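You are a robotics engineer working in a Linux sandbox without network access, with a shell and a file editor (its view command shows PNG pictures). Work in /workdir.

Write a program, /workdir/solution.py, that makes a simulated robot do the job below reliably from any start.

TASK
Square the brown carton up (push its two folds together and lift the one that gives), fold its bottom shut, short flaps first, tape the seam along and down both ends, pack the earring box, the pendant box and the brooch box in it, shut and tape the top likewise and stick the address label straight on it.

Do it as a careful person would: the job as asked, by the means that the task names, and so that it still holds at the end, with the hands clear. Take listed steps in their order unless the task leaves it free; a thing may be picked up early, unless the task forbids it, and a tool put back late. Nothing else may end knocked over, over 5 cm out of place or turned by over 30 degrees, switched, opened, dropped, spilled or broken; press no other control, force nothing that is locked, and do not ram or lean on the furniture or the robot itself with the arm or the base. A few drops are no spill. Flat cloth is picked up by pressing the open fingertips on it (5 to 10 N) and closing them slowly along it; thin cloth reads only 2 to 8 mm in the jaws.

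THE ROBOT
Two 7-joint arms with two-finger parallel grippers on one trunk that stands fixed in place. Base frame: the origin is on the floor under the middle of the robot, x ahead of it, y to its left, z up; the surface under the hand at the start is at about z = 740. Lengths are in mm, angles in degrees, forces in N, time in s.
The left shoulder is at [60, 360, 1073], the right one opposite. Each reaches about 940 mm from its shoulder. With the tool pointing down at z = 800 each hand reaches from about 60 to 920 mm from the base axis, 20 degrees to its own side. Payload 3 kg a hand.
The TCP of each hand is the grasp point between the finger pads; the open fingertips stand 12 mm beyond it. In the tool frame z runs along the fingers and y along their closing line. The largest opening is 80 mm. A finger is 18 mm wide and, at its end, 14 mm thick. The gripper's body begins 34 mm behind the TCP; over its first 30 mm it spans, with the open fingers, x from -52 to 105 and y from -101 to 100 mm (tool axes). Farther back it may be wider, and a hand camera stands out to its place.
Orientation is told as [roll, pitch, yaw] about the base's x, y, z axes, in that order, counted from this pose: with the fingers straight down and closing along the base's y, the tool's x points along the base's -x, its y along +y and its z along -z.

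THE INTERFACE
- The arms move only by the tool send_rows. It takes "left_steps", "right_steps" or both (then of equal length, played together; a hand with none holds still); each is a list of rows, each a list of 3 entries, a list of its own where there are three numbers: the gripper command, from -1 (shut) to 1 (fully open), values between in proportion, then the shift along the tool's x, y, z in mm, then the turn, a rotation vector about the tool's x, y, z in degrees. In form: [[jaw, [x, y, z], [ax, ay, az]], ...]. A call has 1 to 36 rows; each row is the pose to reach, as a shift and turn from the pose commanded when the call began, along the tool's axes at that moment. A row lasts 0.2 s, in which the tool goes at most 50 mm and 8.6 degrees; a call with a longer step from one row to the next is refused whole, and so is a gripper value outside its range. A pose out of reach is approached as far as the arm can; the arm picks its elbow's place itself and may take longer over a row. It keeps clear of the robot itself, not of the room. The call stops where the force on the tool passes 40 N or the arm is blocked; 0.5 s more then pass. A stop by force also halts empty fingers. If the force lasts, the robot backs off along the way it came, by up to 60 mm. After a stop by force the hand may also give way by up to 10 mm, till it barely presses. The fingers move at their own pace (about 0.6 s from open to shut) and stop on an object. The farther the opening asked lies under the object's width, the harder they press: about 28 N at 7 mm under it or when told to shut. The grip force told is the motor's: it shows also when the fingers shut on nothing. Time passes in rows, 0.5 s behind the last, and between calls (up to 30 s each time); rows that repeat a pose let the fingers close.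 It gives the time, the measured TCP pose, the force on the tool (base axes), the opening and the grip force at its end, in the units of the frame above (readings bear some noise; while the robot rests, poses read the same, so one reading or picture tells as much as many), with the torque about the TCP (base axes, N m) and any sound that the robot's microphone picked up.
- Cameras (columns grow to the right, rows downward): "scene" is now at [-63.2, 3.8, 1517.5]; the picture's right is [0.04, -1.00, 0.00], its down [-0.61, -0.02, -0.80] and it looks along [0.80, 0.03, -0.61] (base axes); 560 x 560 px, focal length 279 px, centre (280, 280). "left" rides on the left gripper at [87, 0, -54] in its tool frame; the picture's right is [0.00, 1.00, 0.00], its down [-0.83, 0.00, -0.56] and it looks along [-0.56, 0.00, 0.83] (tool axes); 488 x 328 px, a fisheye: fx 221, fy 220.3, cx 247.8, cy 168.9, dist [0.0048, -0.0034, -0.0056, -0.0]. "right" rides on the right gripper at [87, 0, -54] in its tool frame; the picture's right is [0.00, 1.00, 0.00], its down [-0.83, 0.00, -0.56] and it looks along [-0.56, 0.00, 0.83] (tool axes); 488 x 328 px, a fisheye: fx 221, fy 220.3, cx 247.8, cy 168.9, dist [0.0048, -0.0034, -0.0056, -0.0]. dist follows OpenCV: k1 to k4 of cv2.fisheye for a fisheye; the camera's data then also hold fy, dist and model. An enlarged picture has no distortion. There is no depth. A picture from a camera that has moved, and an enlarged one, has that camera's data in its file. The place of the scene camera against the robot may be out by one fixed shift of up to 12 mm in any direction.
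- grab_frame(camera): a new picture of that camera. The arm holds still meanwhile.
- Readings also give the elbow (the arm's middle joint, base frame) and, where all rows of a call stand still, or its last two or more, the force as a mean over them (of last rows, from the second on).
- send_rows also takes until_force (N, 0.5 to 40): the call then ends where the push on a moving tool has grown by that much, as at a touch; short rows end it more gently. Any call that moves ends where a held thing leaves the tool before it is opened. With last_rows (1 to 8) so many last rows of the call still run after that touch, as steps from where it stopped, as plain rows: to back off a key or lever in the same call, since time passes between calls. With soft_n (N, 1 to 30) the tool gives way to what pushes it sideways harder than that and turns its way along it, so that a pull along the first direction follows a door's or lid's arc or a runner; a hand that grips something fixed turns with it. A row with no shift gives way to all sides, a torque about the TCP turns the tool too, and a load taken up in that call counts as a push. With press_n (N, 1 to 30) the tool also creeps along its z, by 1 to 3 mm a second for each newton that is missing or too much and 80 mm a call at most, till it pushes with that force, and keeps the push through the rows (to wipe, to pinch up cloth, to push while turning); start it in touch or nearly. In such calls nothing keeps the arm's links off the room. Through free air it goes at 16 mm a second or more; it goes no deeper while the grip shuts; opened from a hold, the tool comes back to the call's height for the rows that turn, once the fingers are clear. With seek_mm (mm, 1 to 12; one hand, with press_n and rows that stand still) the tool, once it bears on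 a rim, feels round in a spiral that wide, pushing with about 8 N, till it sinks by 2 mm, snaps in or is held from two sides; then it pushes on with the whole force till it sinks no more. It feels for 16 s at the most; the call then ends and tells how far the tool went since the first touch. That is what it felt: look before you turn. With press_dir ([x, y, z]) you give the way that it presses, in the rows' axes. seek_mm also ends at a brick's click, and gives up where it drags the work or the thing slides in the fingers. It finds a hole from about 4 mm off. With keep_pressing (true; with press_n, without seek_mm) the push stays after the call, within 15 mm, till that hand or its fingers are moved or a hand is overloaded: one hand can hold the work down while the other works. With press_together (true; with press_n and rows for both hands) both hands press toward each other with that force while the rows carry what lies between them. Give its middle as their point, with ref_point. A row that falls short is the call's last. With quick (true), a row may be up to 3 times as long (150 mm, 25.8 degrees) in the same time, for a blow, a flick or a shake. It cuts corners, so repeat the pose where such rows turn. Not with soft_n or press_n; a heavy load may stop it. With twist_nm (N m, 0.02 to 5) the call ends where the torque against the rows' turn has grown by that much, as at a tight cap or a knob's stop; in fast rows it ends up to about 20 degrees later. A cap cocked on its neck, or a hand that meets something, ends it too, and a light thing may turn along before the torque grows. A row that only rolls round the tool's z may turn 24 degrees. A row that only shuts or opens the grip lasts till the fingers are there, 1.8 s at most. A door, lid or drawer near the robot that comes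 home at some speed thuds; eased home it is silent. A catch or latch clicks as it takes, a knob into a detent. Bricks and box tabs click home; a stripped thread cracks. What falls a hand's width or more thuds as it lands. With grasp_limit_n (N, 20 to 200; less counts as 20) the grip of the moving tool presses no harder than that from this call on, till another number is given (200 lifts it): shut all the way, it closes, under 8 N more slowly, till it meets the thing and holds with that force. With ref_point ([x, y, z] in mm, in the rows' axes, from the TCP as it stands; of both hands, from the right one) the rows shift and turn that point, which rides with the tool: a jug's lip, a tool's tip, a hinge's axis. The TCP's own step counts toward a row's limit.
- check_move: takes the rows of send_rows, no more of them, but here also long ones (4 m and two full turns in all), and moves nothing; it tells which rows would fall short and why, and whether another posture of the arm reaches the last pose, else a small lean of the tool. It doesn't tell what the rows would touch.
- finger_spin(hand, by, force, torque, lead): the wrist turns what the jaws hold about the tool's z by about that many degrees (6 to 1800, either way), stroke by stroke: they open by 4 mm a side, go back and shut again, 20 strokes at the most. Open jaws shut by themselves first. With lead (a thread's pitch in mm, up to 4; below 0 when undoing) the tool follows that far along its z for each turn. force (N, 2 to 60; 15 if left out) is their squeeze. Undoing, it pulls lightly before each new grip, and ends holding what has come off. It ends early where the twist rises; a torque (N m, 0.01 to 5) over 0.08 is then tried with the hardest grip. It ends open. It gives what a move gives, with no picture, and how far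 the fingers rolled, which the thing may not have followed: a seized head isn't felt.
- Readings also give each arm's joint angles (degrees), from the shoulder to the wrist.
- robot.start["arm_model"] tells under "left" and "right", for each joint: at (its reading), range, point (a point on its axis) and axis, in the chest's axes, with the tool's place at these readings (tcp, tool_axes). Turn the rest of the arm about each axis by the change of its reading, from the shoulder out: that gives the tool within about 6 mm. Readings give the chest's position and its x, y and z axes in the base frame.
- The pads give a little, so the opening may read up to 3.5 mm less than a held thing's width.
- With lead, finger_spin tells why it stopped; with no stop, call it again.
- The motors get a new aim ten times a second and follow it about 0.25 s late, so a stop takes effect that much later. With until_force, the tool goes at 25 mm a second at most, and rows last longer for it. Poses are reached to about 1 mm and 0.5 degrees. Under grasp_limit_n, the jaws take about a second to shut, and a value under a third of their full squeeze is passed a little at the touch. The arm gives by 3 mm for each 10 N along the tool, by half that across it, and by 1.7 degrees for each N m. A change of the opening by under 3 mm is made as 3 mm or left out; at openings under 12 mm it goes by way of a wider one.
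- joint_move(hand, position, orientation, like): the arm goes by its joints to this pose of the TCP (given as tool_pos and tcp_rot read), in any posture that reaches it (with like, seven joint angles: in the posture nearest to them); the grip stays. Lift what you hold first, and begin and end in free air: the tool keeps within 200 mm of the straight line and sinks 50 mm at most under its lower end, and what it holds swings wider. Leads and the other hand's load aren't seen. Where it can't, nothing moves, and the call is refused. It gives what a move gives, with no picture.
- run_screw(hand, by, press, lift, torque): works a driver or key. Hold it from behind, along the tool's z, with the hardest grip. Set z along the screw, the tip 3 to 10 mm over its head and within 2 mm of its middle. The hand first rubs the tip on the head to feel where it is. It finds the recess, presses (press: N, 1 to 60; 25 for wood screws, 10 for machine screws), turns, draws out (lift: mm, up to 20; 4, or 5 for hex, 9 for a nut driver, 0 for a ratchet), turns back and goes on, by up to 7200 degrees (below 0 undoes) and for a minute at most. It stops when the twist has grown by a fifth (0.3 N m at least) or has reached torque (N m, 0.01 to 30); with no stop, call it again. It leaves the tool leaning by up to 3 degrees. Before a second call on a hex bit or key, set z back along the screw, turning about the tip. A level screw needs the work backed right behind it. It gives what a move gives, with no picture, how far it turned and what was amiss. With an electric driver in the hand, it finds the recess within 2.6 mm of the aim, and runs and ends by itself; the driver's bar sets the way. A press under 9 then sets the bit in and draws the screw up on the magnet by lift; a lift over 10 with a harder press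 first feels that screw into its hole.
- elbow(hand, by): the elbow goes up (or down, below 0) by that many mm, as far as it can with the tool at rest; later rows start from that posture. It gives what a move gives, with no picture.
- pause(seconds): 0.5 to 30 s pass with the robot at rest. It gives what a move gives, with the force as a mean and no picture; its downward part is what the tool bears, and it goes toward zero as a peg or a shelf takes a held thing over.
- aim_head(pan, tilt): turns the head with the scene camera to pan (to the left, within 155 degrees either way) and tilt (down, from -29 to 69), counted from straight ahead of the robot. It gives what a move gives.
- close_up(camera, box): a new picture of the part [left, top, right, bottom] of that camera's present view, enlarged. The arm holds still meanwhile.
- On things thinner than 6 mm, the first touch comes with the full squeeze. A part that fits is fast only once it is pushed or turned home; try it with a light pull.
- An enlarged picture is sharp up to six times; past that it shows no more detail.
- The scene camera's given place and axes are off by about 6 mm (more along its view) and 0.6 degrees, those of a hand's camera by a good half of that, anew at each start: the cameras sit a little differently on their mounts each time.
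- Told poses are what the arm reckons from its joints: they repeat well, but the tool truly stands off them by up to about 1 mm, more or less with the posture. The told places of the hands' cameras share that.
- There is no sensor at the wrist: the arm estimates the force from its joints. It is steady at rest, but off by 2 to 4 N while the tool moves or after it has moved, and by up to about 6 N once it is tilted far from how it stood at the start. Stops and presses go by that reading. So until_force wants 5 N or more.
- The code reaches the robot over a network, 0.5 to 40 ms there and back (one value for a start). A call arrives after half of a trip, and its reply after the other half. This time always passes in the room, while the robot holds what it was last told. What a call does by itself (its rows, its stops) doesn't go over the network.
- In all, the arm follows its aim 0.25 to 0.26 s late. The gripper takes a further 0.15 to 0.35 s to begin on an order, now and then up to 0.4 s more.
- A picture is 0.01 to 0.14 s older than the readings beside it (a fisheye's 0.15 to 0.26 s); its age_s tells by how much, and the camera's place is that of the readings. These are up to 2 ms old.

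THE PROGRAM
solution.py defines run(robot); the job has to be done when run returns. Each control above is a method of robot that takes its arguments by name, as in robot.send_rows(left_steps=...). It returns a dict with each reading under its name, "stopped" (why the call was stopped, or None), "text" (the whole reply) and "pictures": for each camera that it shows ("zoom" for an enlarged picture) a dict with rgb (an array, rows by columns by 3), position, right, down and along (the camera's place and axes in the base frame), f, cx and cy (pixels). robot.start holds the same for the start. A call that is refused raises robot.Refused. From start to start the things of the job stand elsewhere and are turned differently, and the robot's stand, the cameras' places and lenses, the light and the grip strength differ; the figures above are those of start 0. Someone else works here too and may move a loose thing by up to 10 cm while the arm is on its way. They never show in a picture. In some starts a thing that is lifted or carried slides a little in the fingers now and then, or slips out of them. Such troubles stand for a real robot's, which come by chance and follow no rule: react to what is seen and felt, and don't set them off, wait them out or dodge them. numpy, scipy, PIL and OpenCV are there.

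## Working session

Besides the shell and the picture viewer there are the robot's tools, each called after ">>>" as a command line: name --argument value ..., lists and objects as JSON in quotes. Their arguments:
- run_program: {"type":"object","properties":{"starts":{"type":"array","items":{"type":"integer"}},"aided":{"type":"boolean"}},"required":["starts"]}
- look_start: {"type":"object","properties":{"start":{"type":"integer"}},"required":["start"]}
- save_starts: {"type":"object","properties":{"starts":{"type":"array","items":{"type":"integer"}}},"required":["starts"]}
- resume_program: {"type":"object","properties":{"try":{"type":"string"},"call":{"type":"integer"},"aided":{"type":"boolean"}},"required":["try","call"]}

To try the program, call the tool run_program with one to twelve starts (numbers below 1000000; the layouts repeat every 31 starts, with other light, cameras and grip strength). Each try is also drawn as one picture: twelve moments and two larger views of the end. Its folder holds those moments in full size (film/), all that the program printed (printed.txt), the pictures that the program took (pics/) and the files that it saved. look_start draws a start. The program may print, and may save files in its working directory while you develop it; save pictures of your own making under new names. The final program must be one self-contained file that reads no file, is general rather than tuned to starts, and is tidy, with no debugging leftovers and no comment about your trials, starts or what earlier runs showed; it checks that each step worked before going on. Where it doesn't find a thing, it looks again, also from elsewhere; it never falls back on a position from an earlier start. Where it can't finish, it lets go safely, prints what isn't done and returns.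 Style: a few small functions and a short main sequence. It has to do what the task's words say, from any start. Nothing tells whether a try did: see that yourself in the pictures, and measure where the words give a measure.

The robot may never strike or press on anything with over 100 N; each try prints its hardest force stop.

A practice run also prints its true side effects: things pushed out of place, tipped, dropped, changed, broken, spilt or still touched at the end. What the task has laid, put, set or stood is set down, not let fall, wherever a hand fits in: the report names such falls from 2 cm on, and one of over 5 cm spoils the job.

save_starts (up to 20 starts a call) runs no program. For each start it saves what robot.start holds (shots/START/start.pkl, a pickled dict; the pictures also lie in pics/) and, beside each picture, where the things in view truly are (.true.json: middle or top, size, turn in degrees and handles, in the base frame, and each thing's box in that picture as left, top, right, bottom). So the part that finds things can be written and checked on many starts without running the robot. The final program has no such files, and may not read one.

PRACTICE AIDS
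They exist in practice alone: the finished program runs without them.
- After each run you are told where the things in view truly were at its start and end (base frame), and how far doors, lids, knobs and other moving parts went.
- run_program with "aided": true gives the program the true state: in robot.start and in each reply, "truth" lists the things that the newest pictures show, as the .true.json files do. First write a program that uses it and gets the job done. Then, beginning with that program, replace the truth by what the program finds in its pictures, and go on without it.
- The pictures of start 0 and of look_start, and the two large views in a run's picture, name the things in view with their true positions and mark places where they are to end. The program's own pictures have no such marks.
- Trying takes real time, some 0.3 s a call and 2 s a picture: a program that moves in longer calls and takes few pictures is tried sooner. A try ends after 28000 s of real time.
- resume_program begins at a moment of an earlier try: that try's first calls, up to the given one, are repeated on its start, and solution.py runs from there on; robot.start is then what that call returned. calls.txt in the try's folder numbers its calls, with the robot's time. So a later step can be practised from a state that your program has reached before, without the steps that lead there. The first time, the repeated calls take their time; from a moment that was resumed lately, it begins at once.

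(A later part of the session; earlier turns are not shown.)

```bash
cd /workdir && cat dev/p3_box.py dev/p4_job.py
```

```text
# ------------------------------------------------------------------- boxes

CUBE_EDGES = np.array([p for p in product(np.linspace(-1, 1, 7), repeat=3) if np.sort(np.abs(p))[1] == 1])
CARRIES = [Grip(hand, quarter, tilt, 6 - tilt / 8) for hand, tilt, quarter in product(SIDE, (0, 25, 45), range(4))]
PULLS = (0, 10), (2, 10), (0, 42), (1, 35), (3, 35)     # the camera's quarter and the fingers' tilt


def box_shape(name, at):
    size = BOXES[name].size
    return cuboid_shape(size, TABLE + size[2], *at)


def feeder_shape(label):
    return np.vstack([cuboid_shape(size, FEEDER_TOP, *(label.O + label.X * behind)[:2], bearing(label.X))
                      for size, behind in (((122, 120, 75), 26), ((114, 76, 20), 0))])


def region(x0, x1, y0, y1, top=TABLE + 30):
    return cuboid_shape((x1 - x0, y1 - y0, 300), top, (x0 + x1) / 2, (y0 + y1) / 2, 0)


def gap(one, other):
    """The least distance between two shapes up to 20 mm, below 0 where they overlap."""
    other = other[(distance(other, one[:, 3]).T < np.linalg.norm(one[:, 4], axis=1) + 20).any(axis=1)]
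    return min(distance(a, (CUBE_EDGES * b[:, None, 4] @ b[:, :3] + b[:, None, 3]).reshape(-1, 3)).min(initial=20)
               for a, b in ((one, other), (other, one)))


def on_box(name, at, grip, slack=22, up=0):
    """The hand's pose at a box, its fingers slack mm wider than the box."""
    size, camera = BOXES[name].size, heading(at[2] + 90 * grip.quarter)
    return Pose(vec(*at[:2], TABLE + size[2] + up - grip.depth),
                axes(leaning(camera, grip.tilt), camera), size[1 - grip.quarter % 2] + slack)


def within_reach(hand, pose):
    wrist = pose.p - pose.R[:, 2] * 210 - vec(60, SIDE[hand] * 360, 1073)
    twist = SIDE[hand] * (swing_and_twist(hand, pose.R)[3] - bearing(wrist))
    return np.linalg.norm(wrist) < 785 and -15 < twist < 280


def pulling(name, at, grip, up):
    """Shut fingers that lean away from their shoulder, their tips up mm over the box's lid."""
    away = bearing(at[:2] - (60, SIDE[grip.hand] * 360))
    R = axes(leaning(heading(away), grip.tilt), heading(away + 90 * grip.quarter))
    lowest = vec(-9, -13.5, -12) * np.sign(R[2].round(2))
    return Pose(vec(*at[:2], TABLE + BOXES[name].size[2] + up) - heading(away) * 12 - R @ lowest, R, 0)


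class Places:
    """Where the carton is worked on: far enough onto the table not to tip, and within both hands' reach."""

    def __init__(self, table, gun):
        x, further = table.front + 100, table.front - 530
        y = max(-180 + .8 * further, gun.p[1] + max(0, 110 * gun.R[1, 0]) + 390)
        self.flat = place(x - 10, y, -90)
        self.across = place(x + 10, y, -90, RIM_BOTTOM_UP)
        self.ahead = partial(place, x, y, -4 - further / 6)
        self.packing = place(x - 38, -98 + 1.4 * further, -90, RIM_UPRIGHT)

    def packing_zone(self):
        x, y, _ = self.packing.O
        return region(0, x + 85, y - 145, y + 115)

    def work_zone(self, flat):
        """What has to be free of boxes: the way of the flat carton, the work places and the left hand's room."""
        x, y, _ = self.flat.O
        ways = [lying_shape(at, flat.O[1] + (y - flat.O[1]) * k, bearing(flat.X) * (1 - k) - 90 * k)
                for at, k in ((flat.O[0], 0), (x, 0), (x, .5))]
        lean = self.ahead().Y[0]
        return np.vstack([*ways, region(0, x + 145, -600, y + 125), region(0, x + 110 + 180 * lean, y, y + 200),
                          region(0, x + 60, y, y + 250), region(0, self.packing.O[0] + 145, y, self.packing.O[1] + 145)])


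class Layout:
    """Plans how to get the boxes out of a zone and to where they can be picked up for packing."""

    def __init__(self, arms, table, feeder, carton, packing, zone, first):
        self.arms, self.table, self.zone, self.first = arms, table, zone, first
        fixed = [feeder, region(table.front + 400, 1200, -600, 600, 1000)]
        self.now = np.vstack([*fixed, carton])
        self.later = np.vstack([*fixed, standing_shape(RIM_UPRIGHT, *packing.O[:2], -90, 0, -46, 0, -46, 0)])

    def possible(self, name, at, grips, obstacles):
        """Those of the grips that the box fits into, that touch nothing else and that the arm can reach."""
        for grip in grips:
            pose, lifted = on_box(name, at, grip), on_box(name, at, grip, up=50)
            if pose.jaw <= 80 and within_reach(grip.hand, pose):
                shapes = [hand_shape(pose), hand_shape(lifted), moved(box_shape(name, at), np.eye(3), UP * 50)]
                if gap(np.vstack(shapes), obstacles) > 6 and self.arms.reaches(grip.hand, [shifted(pose, UP * 100), pose]):
                    yield grip

    def at_packing(self, name, boxes):
        """What will stand about when it is this box's turn to be packed."""
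        order = list(BOXES)
        return np.vstack([self.later] + [box_shape(other, boxes[other]) for other in order[order.index(name) + 1:]
                                         if other in boxes])

    def packing_grips(self, name, boxes):
        grips = [Grip(LEFT, quarter, PACKING_TILT, 4 * (name != next(iter(BOXES)))) for quarter in (0, 2, 1, 3)]
        return self.possible(name, boxes[name], grips, self.at_packing(name, boxes))

    def fault(self, name, boxes):
        """0 for a box that is ready to be packed, 1 if it can be readied in its turn, 2 if not, 3 in the zone.

        3 more if it has to be moved now and no grip can get at it.
        """
        at = boxes[name]
        if gap(box_shape(name, at), self.zone) < 0:
            fault = 3
        elif any(self.packing_grips(name, boxes)):
            return 0
        elif name != self.first and any(self.possible(name, at, CARRIES, self.at_packing(name, boxes))):
            return 1
        else:
            fault = 2
        return fault + 3 * (not any(self.carrying_grips(name, boxes)))

    def faults(self, boxes):
        return sum(self.fault(name, boxes) for name in boxes)

    def obstacles(self, name, boxes):
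        return np.vstack([self.now] + [box_shape(*other) for other in boxes.items() if other[0] != name])

    def spots(self, name, boxes):
        """Free places and turns for a box, those with room about them and far to the left first."""
        front, left = self.table
        taken = np.vstack([self.obstacles(name, boxes), self.zone, region(0, 1200, left, 900), region(0, front, -600, 900)])
        grid = np.array([(x, y, TABLE + 15) for x in range(front + 40, 830, 10) for y in range(left - 40, -60, -10)])
        room = distance(taken, grid).min(axis=1)
        for n in np.argsort(-np.minimum(room, 42) - grid[:, 1] / 20 + grid[:, 0] / 200):
            turned = (vec(*grid[n, :2], yaw) for yaw in (0, 90, 180, 270, 45, 135, 225, 315) if room[n] > 32)
            yield from (at for at in turned if gap(box_shape(name, at), taken) > 10)

    def carrying_grips(self, name, boxes):
        return self.possible(name, boxes[name], CARRIES, self.obstacles(name, boxes))

    def carries(self, boxes, perfect):
        """Each box, grip and new place that lessen the faults, or leave none that the box has a part in."""
        faults = self.faults(boxes)
        for name in boxes:
            grips = list(self.carrying_grips(name, boxes))
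            without = self.faults({other: at for other, at in boxes.items() if other != name})
            for to in self.spots(name, boxes) if grips and without < faults else ():
                for grip in self.possible(name, to, grips, self.obstacles(name, boxes)):
                    if self.faults({**boxes, name: to}) > (without if perfect else faults - 1):
                        break
                    yield Move(carry_box, name, grip, to), [on_box(name, at, grip, up=up)
                                                            for at in (boxes[name], to) for up in (80, 0, 80)]

    def pulls(self, boxes, names, most):
        """Each way to press on one of the named boxes and slide it that leaves at most so many faults, the best first."""
        found = []
        for far, name, way in product((70, 35), names, (150, 180, 120, 210, 90, 240)):
            path, obstacles = boxes[name] + np.linspace(0, far, 5)[:, None] * heading(way), self.obstacles(name, boxes)
            if (path[-1][0] > self.table.front + 50 and path[-1][1] < self.table.left - 50
                    and gap(np.vstack([box_shape(name, at) for at in path[1:]]), obstacles) > 2):
                faults = self.faults({**boxes, name: path[-1]})
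                for (quarter, tilt), hand in product(PULLS if faults <= most else (), SIDE):
                    grip = Grip(hand, quarter, tilt, 0)
                    hands = [pulling(name, at, grip, 0) for at in path]
                    if within_reach(hand, hands[0]) and gap(np.vstack([*map(hand_shape, hands)]), obstacles) > 5:
                        found.append((faults, Move(pull_box, name, grip, path[-1]), [shifted(hands[0], UP * 80), *hands]))
        yield from (pull[1:] for pull in sorted(found, key=lambda pull: pull[0]))

    def next_move(self, boxes):
        """The best move that the arm can make, or None."""
        faults, walled_in = self.faults(boxes), [name for name, at in boxes.items() if self.fault(name, {name: at}) > 3]
        for kind in (self.pulls(boxes, walled_in, faults + 1), self.carries(boxes, True), self.carries(boxes, False),
                     self.pulls(boxes, boxes, faults - 1)) if faults else ():
            for move, way in islice(kind, 25):
                if self.arms.reaches(move.grip.hand, way):
                    return move
        return None

    def plan(self, boxes):
        """The moves that leave the fewest faults, over all orders of taking the boxes."""
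        plans = [(self.faults(boxes), [])]
        for order in permutations(boxes):
            state, moves = {name: boxes[name] for name in order}, []
            while len(moves) < 8 and (move := self.next_move(state)):
                state[move.name] = move.to
                moves.append(move)
            if not self.faults(state):
                return moves
            plans.append((self.faults(state), moves))
        return min(plans, key=lambda plan: (plan[0], len(plan[1])))[1]


def take_box(arms, eyes, name, at, grip):
    """Looks again from just above the box, takes it and lifts it off the table."""
    arms.travel({grip.hand: on_box(name, at, grip, up=60)}, 980)
    at = eyes.box_below(grip.hand, name, at)
    pose = on_box(name, at, grip)
    take(arms, grip.hand, pose, pose.jaw - 24.5, pose.jaw - 23)


def carry_box(arms, eyes, name, at, grip, to):
    take_box(arms, eyes, name, at, grip)
    put_down(arms, grip.hand, on_box(name, to, grip), 870)


def pull_box(arms, eyes, name, at, grip, to):
    """Slides a box that no grip can get at along the table, under the fingertips."""
    arms.travel({grip.hand: pulling(name, at, grip, 50)}, 980)
    eyes.box_below(grip.hand, name, at)
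    arms.move({grip.hand: pulling(name, at, grip, 12)}, 15)
    arms.move({grip.hand: pulling(name, at, grip, -3)}, 3)
    arms.move({grip.hand: [pulling(name, to, grip, -3), pulling(name, to, grip, 40)]}, 8)


def lower_in(arms, carton, name, grip):
    """Stacks the held box in the middle of the carton, clear of the short flaps' sweep. The seam lies across."""
    floor = TABLE + CARD + sum(BOXES[other].size[2] for other in list(BOXES)[:list(BOXES).index(name)])
    at = vec(*(carton.O - carton.Y * 10)[:2], bearing(-carton.Y) - 90 * grip.quarter)

    def hand(bottom, slack=-2.5):
        return on_box(name, at, grip, slack, bottom - TABLE)
    arms.move({LEFT: arms.route(LEFT, hand(RIM_UPRIGHT + 40), RIM_UPRIGHT + 125)}, 25)
    arms.move({LEFT: hand(floor + 25)}, 10, until_force=12)
    arms.attempt({LEFT: hand(floor + 1.5)}, 4, until_force=10)
    arms.grip(LEFT, hand(floor, 14).jaw)
    arms.move({LEFT: hand(RIM_UPRIGHT + 60, 14)}, 12)


# --------------------------------------------------------------------- job

def near(carton, goal, mm, degrees):
    return np.linalg.norm(carton.O - goal.O) < mm and abs(wrap(bearing(carton.X) - bearing(goal.X), 180)) < degrees


class Job:
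    """The steps. Each begins and ends with the hands parked and the carton just seen."""

    def __init__(self, robot):
        self.arms = Arms(robot)
        self.eyes = Eyes(self.arms)
        self.carton = place(700, -200, -90)     # the middle of the first search
        self.angles = [2]                       # of its walls while it lies, then of its upper flaps
        self.places = None
        self.boxes = dict.fromkeys(BOXES, vec(0, 0, 0))     # those still on the table
        self.gun_drawn = 0

    def do(self, step):
        """Tries a step until its checks hold."""
        for tries_left in range(4, -1, -1):
            try:
                return step()
            except (Stopped, self.arms.robot.Refused):
                self.let_go()
                if not tries_left:
                    raise
                self.look()

    def let_go(self):
        """Backs both hands off, puts what they carry back where it was and parks them."""
        arms = self.arms
        for hand in SIDE:
            if hand not in arms.source or arms.now[hand + '_gripper_force'] < 3 or arms.width(hand) < 10:
                arms.grip(hand, arms.width(hand) + 12)
            arms.attempt({hand: shifted(arms.aim[hand], -arms.aim[hand].R[:, 2] * 50)}, 8)
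        for hand, pose in list(arms.source.items()):
            put_down(arms, hand, pose, 1000)
        arms.park()

    def look(self, carton=None, angles=None):
        """Parks the hands and finds the carton, which is expected as given or as last seen."""
        self.arms.park()
        carton = carton or self.carton
        find = self.eyes.lying if carton.O[2] == TABLE else self.eyes.standing
        self.carton, self.angles = find(carton, self.angles if angles is None else angles)

    def look_round(self):
        self.look()
        check(self.eyes.calibrate(self.carton), 'the cameras do not agree')
        self.eyes.find_table()
        self.eyes.label()
        self.places = Places(self.eyes.table, self.eyes.gun())
        self.look()

    def arrange_boxes(self, zone):
        """Moves boxes until none is in the zone and each can be picked up for packing."""
        for _ in range(12):
            for name, at in self.eyes.boxes(self.boxes).items():
                off = at - self.boxes[name]
                if np.hypot(*off[:2]) > 4 or abs(wrap(off[2], 90)) > 5:     # less is noise, which must not change the plan
                    self.boxes[name] = at
            layout = Layout(self.arms, self.eyes.table, self.eyes.feeder, carton_shape(self.carton, self.angles),
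                            self.places.packing, zone, next(iter(self.boxes)))
            moves = layout.plan(self.boxes)
            if not moves:
                return layout
            act, name, grip, to = moves[0]
            act(self.arms, self.eyes, name, self.boxes[name], grip, to)
            self.boxes[name] = to
            self.look()
        raise Stopped('the boxes do not come out of the way')

    def make_room(self):
        self.arrange_boxes(self.places.work_zone(self.carton if self.carton.O[2] == TABLE else self.places.flat))

    def bring_near(self):
        """One hand fetches the flat carton, two set it straight."""
        goal = self.places.flat
        for spots, mm, degrees in (({RIGHT: 75}, 25, 90), ({LEFT: -75, RIGHT: 190}, 8, 3)):
            if not near(self.carton, goal, mm, degrees):
                self.make_room()
                drag_flat(self.arms, self.carton, goal, spots)
                self.look(goal)
            check(near(self.carton, goal, mm + 5, degrees + 1), 'the flat carton does not follow the fingers')

    def open_up(self):
        self.make_room()
        if self.angles[0] < 15:
            raise_fold(self.arms, self.carton)
            self.look()
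        check(self.angles[0] > 15, 'the fold does not rise')

    def square_up(self):
        if self.angles[0] < 58:
            break_creases(self.arms, self.carton, self.angles[0])
            self.look()
        check(self.angles[0] > 58, 'the walls spring back')

    def stand(self):
        self.make_room()
        stand_up(self.arms, self.carton, self.angles[0], self.places.across.O[:2])
        self.look(self.places.across, [0] * 4)

    def shut_short_flaps(self):
        fold_short_flaps(self.arms, self.carton)
        self.look(None, [self.angles[0], 88, self.angles[2], 88])
        check(min(self.angles[1::2]) > 78, 'the short flaps spring back')

    def turn_to(self, goal):
        swivel(self.arms, self.carton, self.angles, goal)
        self.look(goal, [np.mean(self.angles[::2]), np.mean(self.angles[1::2])] * 2)
        check(near(self.carton, goal, 20, 6), 'the carton does not turn')

    def turn_seam_ahead(self):
        self.turn_to(self.places.ahead(self.carton.O[2]))

    def shut_long_flaps(self):
        fold_long_flaps(self.arms, self.carton, max(0, -min(self.angles[::2])))
        self.look(None, [42, 90, 42, 90])
        check(min(self.angles[::2]) > 33, 'the long flaps spring back')

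    def tape(self):
        arms, home = self.arms, self.eyes.gun()
        if not within_reach(RIGHT, home):
            slide_gun(arms, home, 95)
            self.gun_drawn += 95
            home = self.eyes.gun()
        aside = Pose(vec(620, home.p[1], 1000), DOWN, 0)
        take(arms, RIGHT, home, 0, 22)
        arms.move({RIGHT: aside}, 25)
        self.carton, self.angles = self.eyes.standing(self.carton, self.angles)
        hold_long_flaps(arms, self.carton)
        tape_seam(arms, self.carton)
        arms.move({RIGHT: aside}, 25)
        put_down(arms, RIGHT, home, 0)
        arms.park()
        check(self.eyes.tape_length(self.carton) > 30, 'the tape does not run along the seam and down the end')
        self.look(None, [])

    def push_gun_back(self):
        if self.gun_drawn:
            slide_gun(self.arms, self.eyes.gun(), -self.gun_drawn)
            self.arms.park()

    def turn_upright(self):
        self.make_room()
        flip(self.arms, self.carton)
        self.look(self.carton._replace(O=vec(*self.carton.O[:2], RIM_UPRIGHT)), [0] * 4)

    def open_wide(self):
        spread_long_flaps(self.arms, self.carton)
        self.look(None, [-46, 0, -46, 0])
        check(max(self.angles[::2]) < -35, 'the long flaps spring back')

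    def turn_for_packing(self):
        self.make_room()
        self.turn_to(self.places.packing)

    def pack(self, name):
        if not near(self.carton, self.places.packing, 20, 6):
            self.turn_for_packing()
        grip = next(self.arrange_boxes(self.places.packing_zone()).packing_grips(name, self.boxes), None)
        if not grip:
            self.turn_seam_ahead()
            raise Stopped(f'the {name} cannot be got at')
        take_box(self.arms, self.eyes, name, self.boxes[name], grip)
        self.arms.shift(LEFT, UP * 190, 25)
        self.carton, self.angles = self.eyes.standing(self.carton, self.angles)
        lower_in(self.arms, self.carton, name, grip)
        del self.boxes[name]
        self.look()

    def put_label_on(self):
        if not self.eyes.label_on(self.carton):
            take_label(self.arms, self.eyes.label())
            lay_label(self.arms, self.carton)
            self.look()
            check(self.eyes.label_on(self.carton), 'the label is not on the carton')

    def press_label(self):
        label = self.eyes.label_on(self.carton)
        check(label, 'the label is not on the carton')
        dab_label(self.arms, label)
        self.look()
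        label = self.eyes.label_on(self.carton)
        if not (label and near(label, self.carton, 60, 5)):
            raise Failed('the label does not lie straight on the carton')


def run(robot):
    job = Job(robot)
    shut = [job.shut_short_flaps, job.turn_seam_ahead, job.shut_long_flaps]
    stages = {'square the carton up': [job.look_round, job.bring_near, job.open_up, job.square_up, job.stand],
              'fold the bottom shut': shut,
              'tape the bottom': [job.tape],
              'pack the boxes': [job.turn_upright, job.open_wide, *(partial(job.pack, name) for name in BOXES)],
              'fold the top shut': shut,
              'tape the top': [job.tape, job.push_gun_back],
              'stick the label on': [job.put_label_on, job.press_label]}
    for n, steps in enumerate(stages.values()):
        try:
            for step in steps:
                job.do(step)
        except (Failed, robot.Refused) as trouble:
            print(f'Stopped because {trouble}. Not done:', ', '.join(list(stages)[n:]))
            with suppress(Failed, robot.Refused):
                job.let_go()
            return
    print('The carton is packed, taped and labelled.')
```

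```bash
cd /workdir && cat dev/aid.py; cat mp.sh final.sh brief.py dev/t7.py
```

```text
# ------------------------------------------------------------ dev only
import json, pickle, sys, time
_LOG = open('log.txt', 'a')
def log(*a):
    _LOG.write(' '.join(str(x) for x in a) + '\n'); _LOG.flush()
np.set_printoptions(precision=1, suppress=True, linewidth=200)
_SH = {'bottom': 'b', 'top': 't', 'left': 'L', 'right': 'R', 'front': 'F', 'back': 'B', 'flap': '', 'wall': 'w', 'brown': '', 'carton': ''}
def truth(r):
    T = r.get('truth', []); T = T['things'] if isinstance(T, dict) else T
    return {t['name']: t for t in T}
class Counted:
    def __init__(s, robot): s._r = robot; s.n = 0; s.start = robot.start; s.Refused = robot.Refused; s.last = robot.start; s.heard = ''
    def __getattr__(s, name):
        f = getattr(s._r, name)
        def g(**k):
            r = f(**k); s.n += 1
            if 'truth' in r: s.last = r
            s.heard += ''.join(l.replace('heard:', '') for l in r['text'].split('\n') if 'heard' in l)
            return r
        return g
_R = [None]; _KEPT = []; _SHARES = []
def state(arms):
    T = truth(arms.robot.last)
    a = ' '.join(sorted(''.join(_SH.get(w, w) for w in n.split()) + '=%d' % t['now'] for n, t in T.items() if 'now' in t and abs(t['now']) > 1.5 and not ('bottom' in n and abs(t['now'] - 90) < 1.5) and 'back wall' not in n and 'right wall' not in n))
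    c = ['%s:%d,%d,%d/%d/%d' % (n[:3], *t['centre'], t['yaw'], t.get('tilt') or 0) for n, t in T.items() if n in ('brown carton', 'address label', 'red tape gun', *BOXES)]
    return ' '.join([*[f"{h[0]}F{arms.force(h).round().astype(int)}w{arms.width(h):.0f}".replace('  ', ' ').replace('[ ', '[') for h in SIDE], a, *c])
def after(owner, name):
    def deco(post):
        f = getattr(owner, name)
        def g(*a, **k):
            try: r = f(*a, **k)
            except Failed as e:
                post(e, *a, **k); raise
            post(r, *a, **k); return r
        g.__name__ = name; setattr(owner, name, g)
    return deco
@after(Arms, 'attempt')
def _(r, arms, *a, **k):
    fr = sys._getframe(2)
    while fr.f_code.co_name in ('move', 'shift', 'travel', 'g', 'attempt'): fr = fr.f_back
    log('#%d' % arms.robot.n, '%s:%d' % (fr.f_code.co_name, fr.f_lineno - fr.f_code.co_firstlineno), state(arms), 'HEARD' + arms.robot.heard if arms.robot.heard else '', 'STOP ' + r if r else ''); arms.robot.heard = ''
def keep(eyes, camera, view):
    _KEPT.append(dict(n=eyes.robot.n, camera=camera, picture=view.picture, error=view.error.copy(), hand=None if camera == 'scene' else tuple(eyes.arms.measured(camera, eyes.arms.width(camera))), truth=truth(eyes.robot.last), told=[]))
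after(Eyes, 'head')(lambda v, eyes, *a: keep(eyes, 'scene', v))
after(Eyes, 'hand')(lambda v, eyes, hand: keep(eyes, hand, v))
_refine = refine
def refine(*a, **k):
    r = _refine(*a, **k); _SHARES.append('%.2f' % r[1]); return r
def told(what, pose, rim=None):
    if not _KEPT: return
    T = _KEPT[-1]['truth']; err = ''; sh = ','.join(_SHARES); _SHARES.clear()
    if pose is None or isinstance(pose, Exception): return log('   see #%d' % _R[0].n, what, 'NONE', sh, pose)
    _KEPT[-1]['told'].append((what, pose, sh, rim))
    t = T.get(what) or (T.get('brown carton') if what in ('lying', 'standing') else None)
    if t:
        c = vec(*t['centre'][:2]); yaw = t['yaw'] + 90 * (what in ('pendant box', 'address label'))
        if what == 'standing':
            n = heading(t['yaw'] + 90)[:2]; c = c + n * 76.75 * np.sign((pose[:2] - c) @ n)
        err = 'err %s' % np.r_[pose[:2] - c, wrap(pose[2] - yaw, 90 if 'ear' in what else 180)]
    log('   see #%d' % _R[0].n, _KEPT[-1]['camera'][0], what, pose.round().astype(int), sh, err)
def _pl(p, more=()): return np.r_[p.O[:2], bearing(p.X), list(more)]
def _bad(r): return r is None or isinstance(r, Exception)
after(Eyes, 'lying')(lambda r, *a: told('lying', r if _bad(r) else _pl(*r)))
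after(Eyes, 'standing')(lambda r, e, g, *a: told('standing', r if _bad(r) else _pl(*r), g.O[2]))
after(Eyes, 'box')(lambda r, e, v, n: told(n, r))
after(Eyes, 'box_below')(lambda r, e, h, n, g: told(n, r))
after(Eyes, 'label')(lambda r, *a: told('address label', r if _bad(r) else _pl(r)))
after(Eyes, 'label_on')(lambda r, *a: told('address label', r if _bad(r) else _pl(r)))
after(Eyes, 'tape_length')(lambda r, *a: log('   tape', r))
after(Eyes, 'gun_below')(lambda r, *a: told('red tape gun', r if _bad(r) else np.r_[(r.p - r.R[:, 0] * 38 + np.cross(UP, -r.R[:, 0]) * 15.5)[:2], bearing(-r.R[:, 0])]))
after(Eyes, 'calibrate')(lambda r, e, *a: (log('   calibrated', r, *_SHARES, *[x.round(1).tolist() for x in e.errors.values()]), _SHARES.clear()))
def dump():
    pickle.dump(_KEPT, open('views.pkl', 'wb'))
if 'Job' in globals():
    after(Layout, 'plan')(lambda r, lay, boxes: log('   plan', [lay.fault(n, boxes) for n in boxes], *['%s %s %s%d/%d %s;' % (m.act.__name__[:4], m.name[:3], m.grip.hand[0], m.grip.quarter, m.grip.tilt, m.to.astype(int)) for m in r]))
    after(Job, 'look_round')(lambda r, j: log('   table', j.eyes.table, j.places and j.places.flat.O))
    _let_go = Job.let_go
    def let_go(job):
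        log('TROUBLE', sys.exc_info()[1], state(job.arms)); job.eyes.head(vec(680, -100, 800), 450); _let_go(job)
    Job.let_go = let_go
    _do = Job.do
    def do(job, step):
        log('== #%d' % job.arms.robot.n, getattr(step, '__name__', None) or step.args, 't=%d' % job.arms.now['t'], time.strftime('%H:%M:%S')); return _do(job, step)
    Job.do = do
    _run = run
    def run(robot):
        _R[0] = Counted(robot)
        try: _run(_R[0])
        finally: log('== end', time.strftime('%H:%M:%S')); dump()
#!/bin/bash
cd /workdir/dev; cat p0_core.py p1_see.py p2_do.py p3_box.py p4_job.py aid.py "$@" > /workdir/solution.py; python3 -c "exec(open('/workdir/solution.py').read())"
#!/bin/bash
cd /workdir/dev; cat p0_core.py p1_see.py p2_do.py p3_box.py p4_job.py > /workdir/solution.py; python3 -c "exec(open('/workdir/solution.py').read())"
import sys,re
"""brief log: hides good sightings and quiet moves; -v REGEX shows more"""
args=sys.argv[1:]; extra=None
if args[0]=='-v': extra=args[1]; args=args[2:]
for d in args:
    print('#####',d); step=[]
    def flush():
        if step: print(' '.join(step)); step.clear()
    for l in open(d+'/log.txt'):
        l=re.sub(r'  +',' ',l.rstrip()).replace('[ ','[')
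        show=extra and re.search(extra,l)
        if l.startswith('=='):
            p=l.split(); step.append(p[1]+' '+re.sub(r"[(',]",'',p[2])+(' '+p[-1] if p[1] in('#0','end') else '')); continue
        m=re.match(r' see #\d+ \w (.*?) \[(.*?)\] ?([\d.,]*) ?(err \[(.*)\])?',l)
        if m and not show:
            e=[abs(float(x)) for x in m[5].split()] if m[5] else [0,0,0]; w=m[1]; sh=[float(x) for x in m[3].split(',') if x] or [1]
            lim={'standing':(6.5,2.5,.6),'lying':(3,1.5,.66),'red tape gun':(10,3,0)}.get(w,(3.6,2,.76))
            if (max(e[:2])<lim[0] and e[2]<lim[1] or 'lying' in w and '#2 ' in l) and max(sh)>=lim[2] and (len(sh)==1 or w not in('standing',)): continue
        if l.startswith('#') and not show:
            F=[abs(int(x)) for g in re.findall(r'F\[(.*?)\]',l) for x in g.split()]
            if max(F)<31 and not re.search('STOP|snap|thud|crack',l): continue
            if 'STOP' not in l and max(F)<31: l=l.split(' lF')[0]+' '+l[l.find('HEARD'):]
        if 'calibrated True' in l: l=l[:22]
        flush(); print(l[:260])
    flush(); print(open(d+'/printed.txt').read()[-600:])
exec(open('/workdir/dev/vt.py').read())
V=load(sys.argv[1])
print([(v['n'],v['camera'][0]) for v in V])
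ims=[v['picture']['rgb'] for v in V if v['n'] in map(int,sys.argv[2:])]
sheet(ims,3,400)
```

```bash
cd /workdir && ./mp.sh
```

```text
(no output)
```

>>> run_program --starts '[94,116,102,99,122,107,93,95,96,97,100,101]' --aided true

```text
start 94: the program ran to its end; ended at 1109 s after 459 calls; force stops 0; side effects: none; picture: runs/061_start94/film.png
truly, at the start (base frame, mm): brown carton middle [710.0, -149.0, 742.0], turned -64.0 degrees; earring box middle [796.0, 85.0, 755.0], turned 18.0 degrees; brown carton inside top [670.0, -168.0, 818.0], turned -64.0 degrees; pendant box middle [756.0, 248.0, 754.0], turned 52.0 degrees; brooch box middle [674.0, 118.0, 756.0], turned 171.0 degrees; address label middle [908.0, 179.0, 815.0], turned -92.0 degrees; brown carton left bottom flap middle [618.0, -155.0, 748.0], turned to 0.0 degrees (shut 90.0, open 0.0); brown carton front bottom flap middle [630.0, -188.0, 742.0], turned to 0.0 degrees (shut 90.0, open 0.0); brown carton back bottom flap middle [696.0, -322.0, 751.0], turned to 0.0 degrees (shut 90.0, open 0.0); brown carton left wall middle [694.0, -117.0, 748.0], turned to 2.0 degrees (shut 90.0, open 0.0); brown carton back wall middle [776.0, -283.0, 751.0], turned to 178.0 degrees (shut 90.0, open 0.0); brown carton left top flap middle [770.0, -79.0, 748.0], turned to 0.0 degrees (shut 90.0, open 0.0); brown carton front top flap middle [789.0, -109.0, 742.0], turned to 0.0 degrees (shut 90.0, open 0.0); brown carton back top flap middle [856.0, -243.0, 751.0], turned to 0.0 degrees (shut 90.0, open 0.0); red tape gun middle [766.0, -484.0, 769.0], turned 10.0 degrees
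truly, at the end (base frame, mm): brown carton middle [672.0, -187.0, 792.0], turned 168.0 degrees; brooch box middle [689.0, -100.0, 817.0], turned 78.0 degrees; address label middle [694.0, -78.0, 845.0], turned -102.0 degrees; red tape gun middle [768.0, -487.0, 769.0], turned 10.0 degrees; brown carton front top flap middle [680.0, -149.0, 843.0], turned to 90.3 degrees (shut 90.0, open 0.0)
truly, parts that move: brown carton left bottom flap turns from 90 (shut) to 0 (open) degrees: 0 at the start, 0 to 166 on the way, 89.7 at the end; brown carton front bottom flap turns from 90 (shut) to 0 (open) degrees: 0 at the start, 0 to 90.3 on the way, 90 at the end; brown carton back bottom flap turns from 90 (shut) to 0 (open) degrees: 0 at the start, 0 to 90.3 on the way, 90 at the end; brown carton left wall turns from 90 (shut) to 0 (open) degrees: 2 at the start, 2 to 135 on the way, 88.6 at the end; brown carton back wall turns from 90 (shut) to 0 (open) degrees: 178 at the start, 45 to 178 on the way, 91.4 at the end; brown carton left top flap turns from 90 (shut) to 0 (open) degrees: 0 at the start, 0 to 162.3 on the way, 89.9 at the end; brown carton front top flap turns from 90 (shut) to 0 (open) degrees: 0 at the start, -95.6 to 90.3 on the way, 90.3 at the end; brown carton back top flap turns from 90 (shut) to 0 (open) degrees: 0 at the start, -97.8 to 90.3 on the way, 90.2 at the end
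The carton is packed, taped and labelled.

start 116: the program ran to its end; ended at 813 s after 369 calls; force stops 0; side effects: none; picture: runs/061_start116/film.png
truly, at the start (base frame, mm): brown carton middle [705.0, -203.0, 742.0], turned -77.0 degrees; earring box middle [758.0, -5.0, 755.0], turned 154.0 degrees; brown carton inside top [661.0, -213.0, 818.0], turned -77.0 degrees; pendant box middle [696.0, 188.0, 754.0], turned -93.0 degrees; brooch box middle [877.0, -12.0, 756.0], turned 0.0 degrees; address label middle [838.0, 142.0, 815.0], turned -83.0 degrees; brown carton back bottom flap middle [652.0, -369.0, 751.0], turned to 0.0 degrees (shut 90.0, open 0.0); brown carton front bottom flap middle [618.0, -223.0, 742.0], turned to 0.0 degrees (shut 90.0, open 0.0); brown carton back wall middle [739.0, -349.0, 751.0], turned to 178.0 degrees (shut 90.0, open 0.0); brown carton left bottom flap middle [614.0, -188.0, 748.0], turned to 0.0 degrees (shut 90.0, open 0.0); label feeder middle [864.0, 145.0, 777.0], turned -83.0 degrees; brown carton left wall middle [697.0, -169.0, 748.0], turned to 2.0 degrees (shut 90.0, open 0.0); brown carton back top flap middle [825.0, -329.0, 751.0], turned to 0.0 degrees (shut 90.0, open 0.0); brown carton front top flap middle [791.0, -183.0, 742.0], turned to 0.0 degrees (shut 90.0, open 0.0); brown carton left top flap middle [780.0, -150.0, 748.0], turned to 0.0 degrees (shut 90.0, open 0.0)
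truly, at the end (base frame, mm): brown carton middle [720.0, -21.0, 792.0], turned -92.0 degrees; earring box middle [751.0, 59.0, 755.0], turned 88.0 degrees; pendant box middle [696.0, 188.0, 754.0], turned -93.0 degrees; brooch box middle [861.0, -42.0, 756.0], turned -3.0 degrees; address label middle [838.0, 142.0, 815.0], turned -83.0 degrees; brown carton right top flap middle [640.0, -133.0, 877.0], turned to -0.0 degrees (shut 90.0, open 0.0)
truly, parts that move: brown carton back bottom flap turns from 90 (shut) to 0 (open) degrees: 0 at the start, 0 to 90.3 on the way, 90 at the end; brown carton front bottom flap turns from 90 (shut) to 0 (open) degrees: 0 at the start, 0 to 90.3 on the way, 90.2 at the end; brown carton back wall turns from 90 (shut) to 0 (open) degrees: 178 at the start, 45 to 178 on the way, 92 at the end; brown carton left bottom flap turns from 90 (shut) to 0 (open) degrees: 0 at the start, 0 to 166.9 on the way, 89.9 at the end; brown carton left wall turns from 90 (shut) to 0 (open) degrees: 2 at the start, 2 to 135 on the way, 88 at the end; brown carton back top flap turns from 90 (shut) to 0 (open) degrees: 0 at the start, -96.7 to 1.4 on the way, -47.8 at the end; brown carton front top flap turns from 90 (shut) to 0 (open) degrees: 0 at the start, -95.8 to 1.2 on the way, -47.2 at the end; brown carton left top flap turns from 90 (shut) to 0 (open) degrees: 0 at the start, 0 to 2.9 on the way, 1.2 at the end
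Stopped because not to be seen: earring box. Not done: pack the boxes, fold the top shut, tape the top, stick the label on

start 102: the program ran to its end; ended at 1150 s after 720 calls; force stops 0; side effects: none; picture: runs/061_start102/film.png
truly, at the start (base frame, mm): earring box middle [632.0, 47.0, 755.0], turned -144.0 degrees; brown carton inside top [699.0, -141.0, 818.0], turned -114.0 degrees; pendant box middle [631.0, 229.0, 754.0], turned -140.0 degrees; brooch box middle [729.0, 51.0, 756.0], turned -166.0 degrees; address label middle [747.0, 199.0, 815.0], turned -79.0 degrees; brown carton back bottom flap middle [597.0, -260.0, 751.0], turned to 0.0 degrees (shut 90.0, open 0.0); brown carton right bottom flap middle [586.0, -293.0, 744.0], turned to -0.0 degrees (shut 90.0, open 0.0); brown carton back wall middle [678.0, -296.0, 751.0], turned to 178.0 degrees (shut 90.0, open 0.0); brown carton front bottom flap middle [658.0, -123.0, 742.0], turned to 0.0 degrees (shut 90.0, open 0.0); brown carton left bottom flap middle [676.0, -93.0, 748.0], turned to 0.0 degrees (shut 90.0, open 0.0); label feeder middle [772.0, 203.0, 777.0], turned -79.0 degrees; brown carton left wall middle [754.0, -128.0, 748.0], turned to 2.0 degrees (shut 90.0, open 0.0); brown carton back top flap middle [759.0, -333.0, 751.0], turned to 0.0 degrees (shut 90.0, open 0.0); brown carton left top flap middle [831.0, -163.0, 748.0], turned to 0.0 degrees (shut 90.0, open 0.0)
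truly, at the end (base frame, mm): brown carton middle [634.0, -243.0, 792.0], turned 176.0 degrees; brooch box middle [637.0, -156.0, 817.0], turned -94.0 degrees; address label middle [637.0, -133.0, 845.0], turned -94.0 degrees; brown carton front top flap middle [636.0, -205.0, 843.0], turned to 90.3 degrees (shut 90.0, open 0.0); brown carton right top flap middle [563.0, -160.0, 839.0], turned to 89.9 degrees (shut 90.0, open 0.0); brown carton right wall middle [525.0, -158.0, 792.0], turned to 87.9 degrees (shut 90.0, open 0.0); red tape gun middle [802.0, -549.0, 769.0], turned -4.0 degrees; brown carton left top flap middle [710.0, -173.0, 839.0], turned to 89.9 degrees (shut 90.0, open 0.0); brown carton back top flap middle [636.0, -128.0, 843.0], turned to 90.2 degrees (shut 90.0, open 0.0)
truly, parts that move: brown carton back bottom flap turns from 90 (shut) to 0 (open) degrees: 0 at the start, 0 to 90.3 on the way, 90 at the end; brown carton right bottom flap turns from 90 (shut) to 0 (open) degrees: -0 at the start, -0 to 167.9 on the way, 89.8 at the end; brown carton back wall turns from 90 (shut) to 0 (open) degrees: 178 at the start, 45 to 178 on the way, 92.1 at the end; brown carton front bottom flap turns from 90 (shut) to 0 (open) degrees: 0 at the start, 0 to 90.3 on the way, 90 at the end; brown carton left bottom flap turns from 90 (shut) to 0 (open) degrees: 0 at the start, 0 to 165.5 on the way, 89.7 at the end; brown carton left wall turns from 90 (shut) to 0 (open) degrees: 2 at the start, 2 to 135 on the way, 87.9 at the end; brown carton back top flap turns from 90 (shut) to 0 (open) degrees: 0 at the start, -96.4 to 90.3 on the way, 90.2 at the end; brown carton left top flap turns from 90 (shut) to 0 (open) degrees: 0 at the start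, 0 to 166.5 on the way, 89.9 at the end
The carton is packed, taped and labelled.

start 99: the program ran to its end; ended at 1056 s after 435 calls; force stops 0; side effects: none; picture: runs/061_start99/film.png
truly, at the start (base frame, mm): brown carton middle [730.0, -254.0, 742.0], turned -99.0 degrees; earring box middle [653.0, 165.0, 755.0], turned -102.0 degrees; brown carton inside top [686.0, -247.0, 818.0], turned -99.0 degrees; pendant box middle [860.0, -89.0, 754.0], turned -171.0 degrees; brooch box middle [732.0, 80.0, 756.0], turned -1.0 degrees; address label middle [840.0, 35.0, 815.0], turned -90.0 degrees; brown carton back bottom flap middle [618.0, -388.0, 751.0], turned to 0.0 degrees (shut 90.0, open 0.0); brown carton back wall middle [706.0, -402.0, 751.0], turned to 178.0 degrees (shut 90.0, open 0.0); brown carton front bottom flap middle [642.0, -240.0, 742.0], turned to 0.0 degrees (shut 90.0, open 0.0); brown carton left bottom flap middle [652.0, -206.0, 748.0], turned to 0.0 degrees (shut 90.0, open 0.0); brown carton back top flap middle [794.0, -416.0, 751.0], turned to 0.0 degrees (shut 90.0, open 0.0); brown carton left wall middle [735.0, -219.0, 748.0], turned to 2.0 degrees (shut 90.0, open 0.0); label feeder middle [866.0, 35.0, 777.0], turned -90.0 degrees; red tape gun middle [749.0, -621.0, 769.0], turned 10.0 degrees; brown carton front top flap middle [818.0, -268.0, 742.0], turned to 0.0 degrees (shut 90.0, open 0.0); brown carton left top flap middle [819.0, -233.0, 748.0], turned to 0.0 degrees (shut 90.0, open 0.0)
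truly, at the end (base frame, mm): brown carton middle [634.0, -249.0, 792.0], turned 177.0 degrees; brooch box middle [637.0, -162.0, 817.0], turned 86.0 degrees; address label middle [643.0, -139.0, 845.0], turned -93.0 degrees; brown carton front top flap middle [636.0, -211.0, 843.0], turned to 90.2 degrees (shut 90.0, open 0.0); brown carton right top flap middle [563.0, -167.0, 839.0], turned to 90.0 degrees (shut 90.0, open 0.0); red tape gun middle [749.0, -620.0, 769.0], turned 12.0 degrees; brown carton right wall middle [525.0, -166.0, 792.0], turned to 88.4 degrees (shut 90.0, open 0.0); brown carton left top flap middle [710.0, -178.0, 839.0], turned to 89.9 degrees (shut 90.0, open 0.0); brown carton back top flap middle [637.0, -134.0, 843.0], turned to 90.2 degrees (shut 90.0, open 0.0)
truly, parts that move: brown carton back bottom flap turns from 90 (shut) to 0 (open) degrees: 0 at the start, 0 to 90.3 on the way, 90 at the end; brown carton back wall turns from 90 (shut) to 0 (open) degrees: 178 at the start, 45 to 178 on the way, 91.6 at the end; brown carton front bottom flap turns from 90 (shut) to 0 (open) degrees: 0 at the start, 0 to 90.3 on the way, 90 at the end; brown carton left bottom flap turns from 90 (shut) to 0 (open) degrees: 0 at the start, 0 to 163.5 on the way, 89.7 at the end; brown carton back top flap turns from 90 (shut) to 0 (open) degrees: 0 at the start, -97.4 to 90.3 on the way, 90.2 at the end; brown carton left wall turns from 90 (shut) to 0 (open) degrees: 2 at the start, 2 to 135 on the way, 88.4 at the end; brown carton front top flap turns from 90 (shut) to 0 (open) degrees: 0 at the start, -94.5 to 90.3 on the way, 90.2 at the end; brown carton left top flap turns from 90 (shut) to 0 (open) degrees: 0 at the start,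 0 to 161.4 on the way, 89.9 at the end
The carton is packed, taped and labelled.

start 122: the program ran to its end; ended at 1069 s after 512 calls; force stops 0; side effects: none; picture: runs/061_start122/film.png
truly, at the start (base frame, mm): brown carton middle [650.0, -111.0, 742.0], turned -82.0 degrees; earring box middle [672.0, 292.0, 755.0], turned -49.0 degrees; brown carton inside top [606.0, -117.0, 818.0], turned -82.0 degrees; pendant box middle [829.0, 68.0, 754.0], turned 56.0 degrees; brooch box middle [632.0, 69.0, 756.0], turned 122.0 degrees; address label middle [857.0, 222.0, 815.0], turned -80.0 degrees; brown carton back bottom flap middle [584.0, -272.0, 751.0], turned to 0.0 degrees (shut 90.0, open 0.0); brown carton front bottom flap middle [563.0, -124.0, 742.0], turned to 0.0 degrees (shut 90.0, open 0.0); brown carton left bottom flap middle [561.0, -88.0, 748.0], turned to 0.0 degrees (shut 90.0, open 0.0); brown carton back wall middle [672.0, -259.0, 751.0], turned to 178.0 degrees (shut 90.0, open 0.0); brown carton left wall middle [645.0, -76.0, 748.0], turned to 2.0 degrees (shut 90.0, open 0.0); brown carton back top flap middle [760.0, -246.0, 751.0], turned to 0.0 degrees (shut 90.0, open 0.0); brown carton front top flap middle [738.0, -98.0, 742.0], turned to 0.0 degrees (shut 90.0, open 0.0); brown carton left top flap middle [729.0, -64.0, 748.0], turned to 0.0 degrees (shut 90.0, open 0.0); label feeder middle [883.0, 226.0, 777.0], turned -80.0 degrees
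truly, at the end (base frame, mm): brown carton middle [635.0, -163.0, 792.0], turned 176.0 degrees; brooch box middle [641.0, -76.0, 817.0], turned 86.0 degrees; address label middle [640.0, -50.0, 845.0], turned -94.0 degrees; red tape gun middle [742.0, -487.0, 769.0], turned -8.0 degrees
truly, parts that move: brown carton back bottom flap turns from 90 (shut) to 0 (open) degrees: 0 at the start, 0 to 90.4 on the way, 90 at the end; brown carton front bottom flap turns from 90 (shut) to 0 (open) degrees: 0 at the start, 0 to 90.3 on the way, 90 at the end; brown carton left bottom flap turns from 90 (shut) to 0 (open) degrees: 0 at the start, 0 to 162 on the way, 89.7 at the end; brown carton back wall turns from 90 (shut) to 0 (open) degrees: 178 at the start, 45 to 178 on the way, 91.5 at the end; brown carton left wall turns from 90 (shut) to 0 (open) degrees: 2 at the start, 2 to 135 on the way, 88.5 at the end; brown carton back top flap turns from 90 (shut) to 0 (open) degrees: 0 at the start, -99.7 to 90.4 on the way, 90.2 at the end; brown carton front top flap turns from 90 (shut) to 0 (open) degrees: 0 at the start, -95.3 to 90.3 on the way, 90.3 at the end; brown carton left top flap turns from 90 (shut) to 0 (open) degrees: 0 at the start, 0 to 160.8 on the way, 90 at the end
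The carton is packed, taped and labelled.

start 107: the program ran to its end; ended at 611 s after 291 calls; force stops 0; side effects: none; picture: runs/061_start107/film.png
truly, at the start (base frame, mm): brown carton middle [683.0, -167.0, 742.0], turned -65.0 degrees; earring box middle [678.0, 63.0, 755.0], turned 5.0 degrees; brown carton inside top [642.0, -186.0, 818.0], turned -65.0 degrees; pendant box middle [831.0, 13.0, 754.0], turned -101.0 degrees; brooch box middle [623.0, 157.0, 756.0], turned -129.0 degrees; address label middle [827.0, 145.0, 815.0], turned -107.0 degrees; brown carton back bottom flap middle [667.0, -341.0, 751.0], turned to 0.0 degrees (shut 90.0, open 0.0); brown carton front bottom flap middle [602.0, -205.0, 742.0], turned to 0.0 degrees (shut 90.0, open 0.0); brown carton left bottom flap middle [591.0, -172.0, 748.0], turned to 0.0 degrees (shut 90.0, open 0.0); brown carton back wall middle [747.0, -303.0, 751.0], turned to 178.0 degrees (shut 90.0, open 0.0); label feeder middle [851.0, 138.0, 777.0], turned -107.0 degrees; brown carton left wall middle [668.0, -136.0, 748.0], turned to 2.0 degrees (shut 90.0, open 0.0); brown carton back top flap middle [827.0, -265.0, 751.0], turned to 0.0 degrees (shut 90.0, open 0.0); brown carton front top flap middle [763.0, -129.0, 742.0], turned to 0.0 degrees (shut 90.0, open 0.0); brown carton left top flap middle [744.0, -99.0, 748.0], turned to 0.0 degrees (shut 90.0, open 0.0)
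truly, at the end (base frame, mm): brown carton middle [603.0, -294.0, 895.0], turned 169.0 degrees; earring box middle [584.0, 261.0, 755.0], turned 0.0 degrees; pendant box middle [662.0, 261.0, 754.0], turned 90.0 degrees; brooch box middle [623.0, 157.0, 756.0], turned -129.0 degrees; address label middle [827.0, 145.0, 815.0], turned -107.0 degrees; brown carton front bottom flap middle [590.0, -367.0, 865.0], turned to 52.1 degrees (shut 90.0, open 0.0); brown carton right bottom flap middle [520.0, -327.0, 817.0], turned to 88.3 degrees (shut 90.0, open 0.0); brown carton right wall middle [491.0, -273.0, 819.0], turned to 88.0 degrees (shut 90.0, open 0.0); brown carton back bottom flap middle [584.0, -371.0, 767.0], turned to 41.5 degrees (shut 90.0, open 0.0); brown carton left bottom flap middle [665.0, -354.0, 820.0], turned to 88.6 degrees (shut 90.0, open 0.0); brown carton front top flap middle [620.0, -207.0, 895.0], turned to 1.1 degrees (shut 90.0, open 0.0); brown carton left wall middle [711.0, -314.0, 818.0], turned to 88.0 degrees (shut 90.0, open 0.0); brown carton back wall middle [598.0, -293.0, 742.0], turned to 92.0 degrees (shut 90.0, open 0.0); brown carton right top flap middle [507.0, -190.0, 819.0], turned to -0.0 degrees (shut 90.0, open 0.0); brown carton left top flap middle [726.0, -231.0, 818.0], turned to 0.0 degrees (shut 90.0, open 0.0); brown carton back top flap middle [615.0, -206.0, 743.0], turned to 1.3 degrees (shut 90.0, open 0.0)
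truly, parts that move: brown carton back bottom flap turns from 90 (shut) to 0 (open) degrees: 0 at the start, 0 to 90.3 on the way, 41.5 at the end; brown carton front bottom flap turns from 90 (shut) to 0 (open) degrees: 0 at the start, 0 to 91 on the way, 52.1 at the end; brown carton left bottom flap turns from 90 (shut) to 0 (open) degrees: 0 at the start, 0 to 166.2 on the way, 88.6 at the end; brown carton back wall turns from 90 (shut) to 0 (open) degrees: 178 at the start, 45 to 178 on the way, 92 at the end; brown carton left wall turns from 90 (shut) to 0 (open) degrees: 2 at the start, 2 to 135 on the way, 88 at the end; brown carton back top flap turns from 90 (shut) to 0 (open) degrees: 0 at the start, -0.8 to 1.3 on the way, 1.3 at the end; brown carton front top flap turns from 90 (shut) to 0 (open) degrees: 0 at the start, 0 to 2.3 on the way, 1.1 at the end; brown carton left top flap turns from 90 (shut) to 0 (open) degrees: 0 at the start, 0 to 0 on the way, 0 at the end
Stopped because the standing carton is not to be seen. Not done: tape the bottom, pack the boxes, fold the top shut, tape the top, stick the label on

start 93: the program ran to its end; ended at 400 s after 189 calls; force stops 0; side effects: none; picture: runs/061_start93/film.png
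truly, at the start (base frame, mm): brown carton middle [729.0, -187.0, 742.0], turned -104.0 degrees; earring box middle [606.0, 71.0, 755.0], turned -10.0 degrees; brown carton inside top [686.0, -177.0, 818.0], turned -104.0 degrees; pendant box middle [721.0, 157.0, 754.0], turned -142.0 degrees; brooch box middle [675.0, 249.0, 756.0], turned 178.0 degrees; address label middle [804.0, 21.0, 815.0], turned -90.0 degrees; brown carton back bottom flap middle [607.0, -311.0, 751.0], turned to 0.0 degrees (shut 90.0, open 0.0); brown carton right bottom flap middle [602.0, -346.0, 744.0], turned to -0.0 degrees (shut 90.0, open 0.0); brown carton front bottom flap middle [643.0, -166.0, 742.0], turned to 0.0 degrees (shut 90.0, open 0.0); brown carton left bottom flap middle [655.0, -133.0, 748.0], turned to 0.0 degrees (shut 90.0, open 0.0); brown carton back wall middle [693.0, -333.0, 751.0], turned to 178.0 degrees (shut 90.0, open 0.0); brown carton left wall middle [738.0, -153.0, 748.0], turned to 2.0 degrees (shut 90.0, open 0.0); label feeder middle [830.0, 21.0, 777.0], turned -90.0 degrees; brown carton back top flap middle [779.0, -354.0, 751.0], turned to 0.0 degrees (shut 90.0, open 0.0); brown carton front top flap middle [815.0, -209.0, 742.0], turned to 0.0 degrees (shut 90.0, open 0.0); brown carton left top flap middle [820.0, -174.0, 748.0], turned to 0.0 degrees (shut 90.0, open 0.0)
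truly, at the end (base frame, mm): brown carton middle [646.0, -96.0, 866.0], turned 174.0 degrees; earring box middle [585.0, 260.0, 755.0], turned 180.0 degrees; brown carton inside top [638.0, -172.0, 911.0], turned 174.0 degrees; pendant box middle [721.0, 157.0, 754.0], turned -142.0 degrees; brooch box middle [675.0, 249.0, 756.0], turned 178.0 degrees; address label middle [804.0, 21.0, 815.0], turned -90.0 degrees; brown carton back bottom flap middle [627.0, -218.0, 940.0], turned to 52.4 degrees (shut 90.0, open 0.0); brown carton back wall middle [624.0, -248.0, 866.0], turned to 92.6 degrees (shut 90.0, open 0.0); brown carton right bottom flap middle [562.0, -166.0, 914.0], turned to 89.2 degrees (shut 90.0, open 0.0); brown carton right wall middle [524.0, -161.0, 866.0], turned to 87.4 degrees (shut 90.0, open 0.0); brown carton back top flap middle [624.0, -247.0, 778.0], turned to 1.3 degrees (shut 90.0, open 0.0); brown carton left bottom flap middle [709.0, -178.0, 914.0], turned to 89.5 degrees (shut 90.0, open 0.0); brown carton front bottom flap middle [643.0, -126.0, 940.0], turned to 52.4 degrees (shut 90.0, open 0.0); brown carton right top flap middle [524.0, -161.0, 782.0], turned to -0.0 degrees (shut 90.0, open 0.0); red tape gun middle [848.0, -526.0, 767.0], turned 154.0 degrees; brown carton left wall middle [746.0, -183.0, 866.0], turned to 87.4 degrees (shut 90.0, open 0.0)
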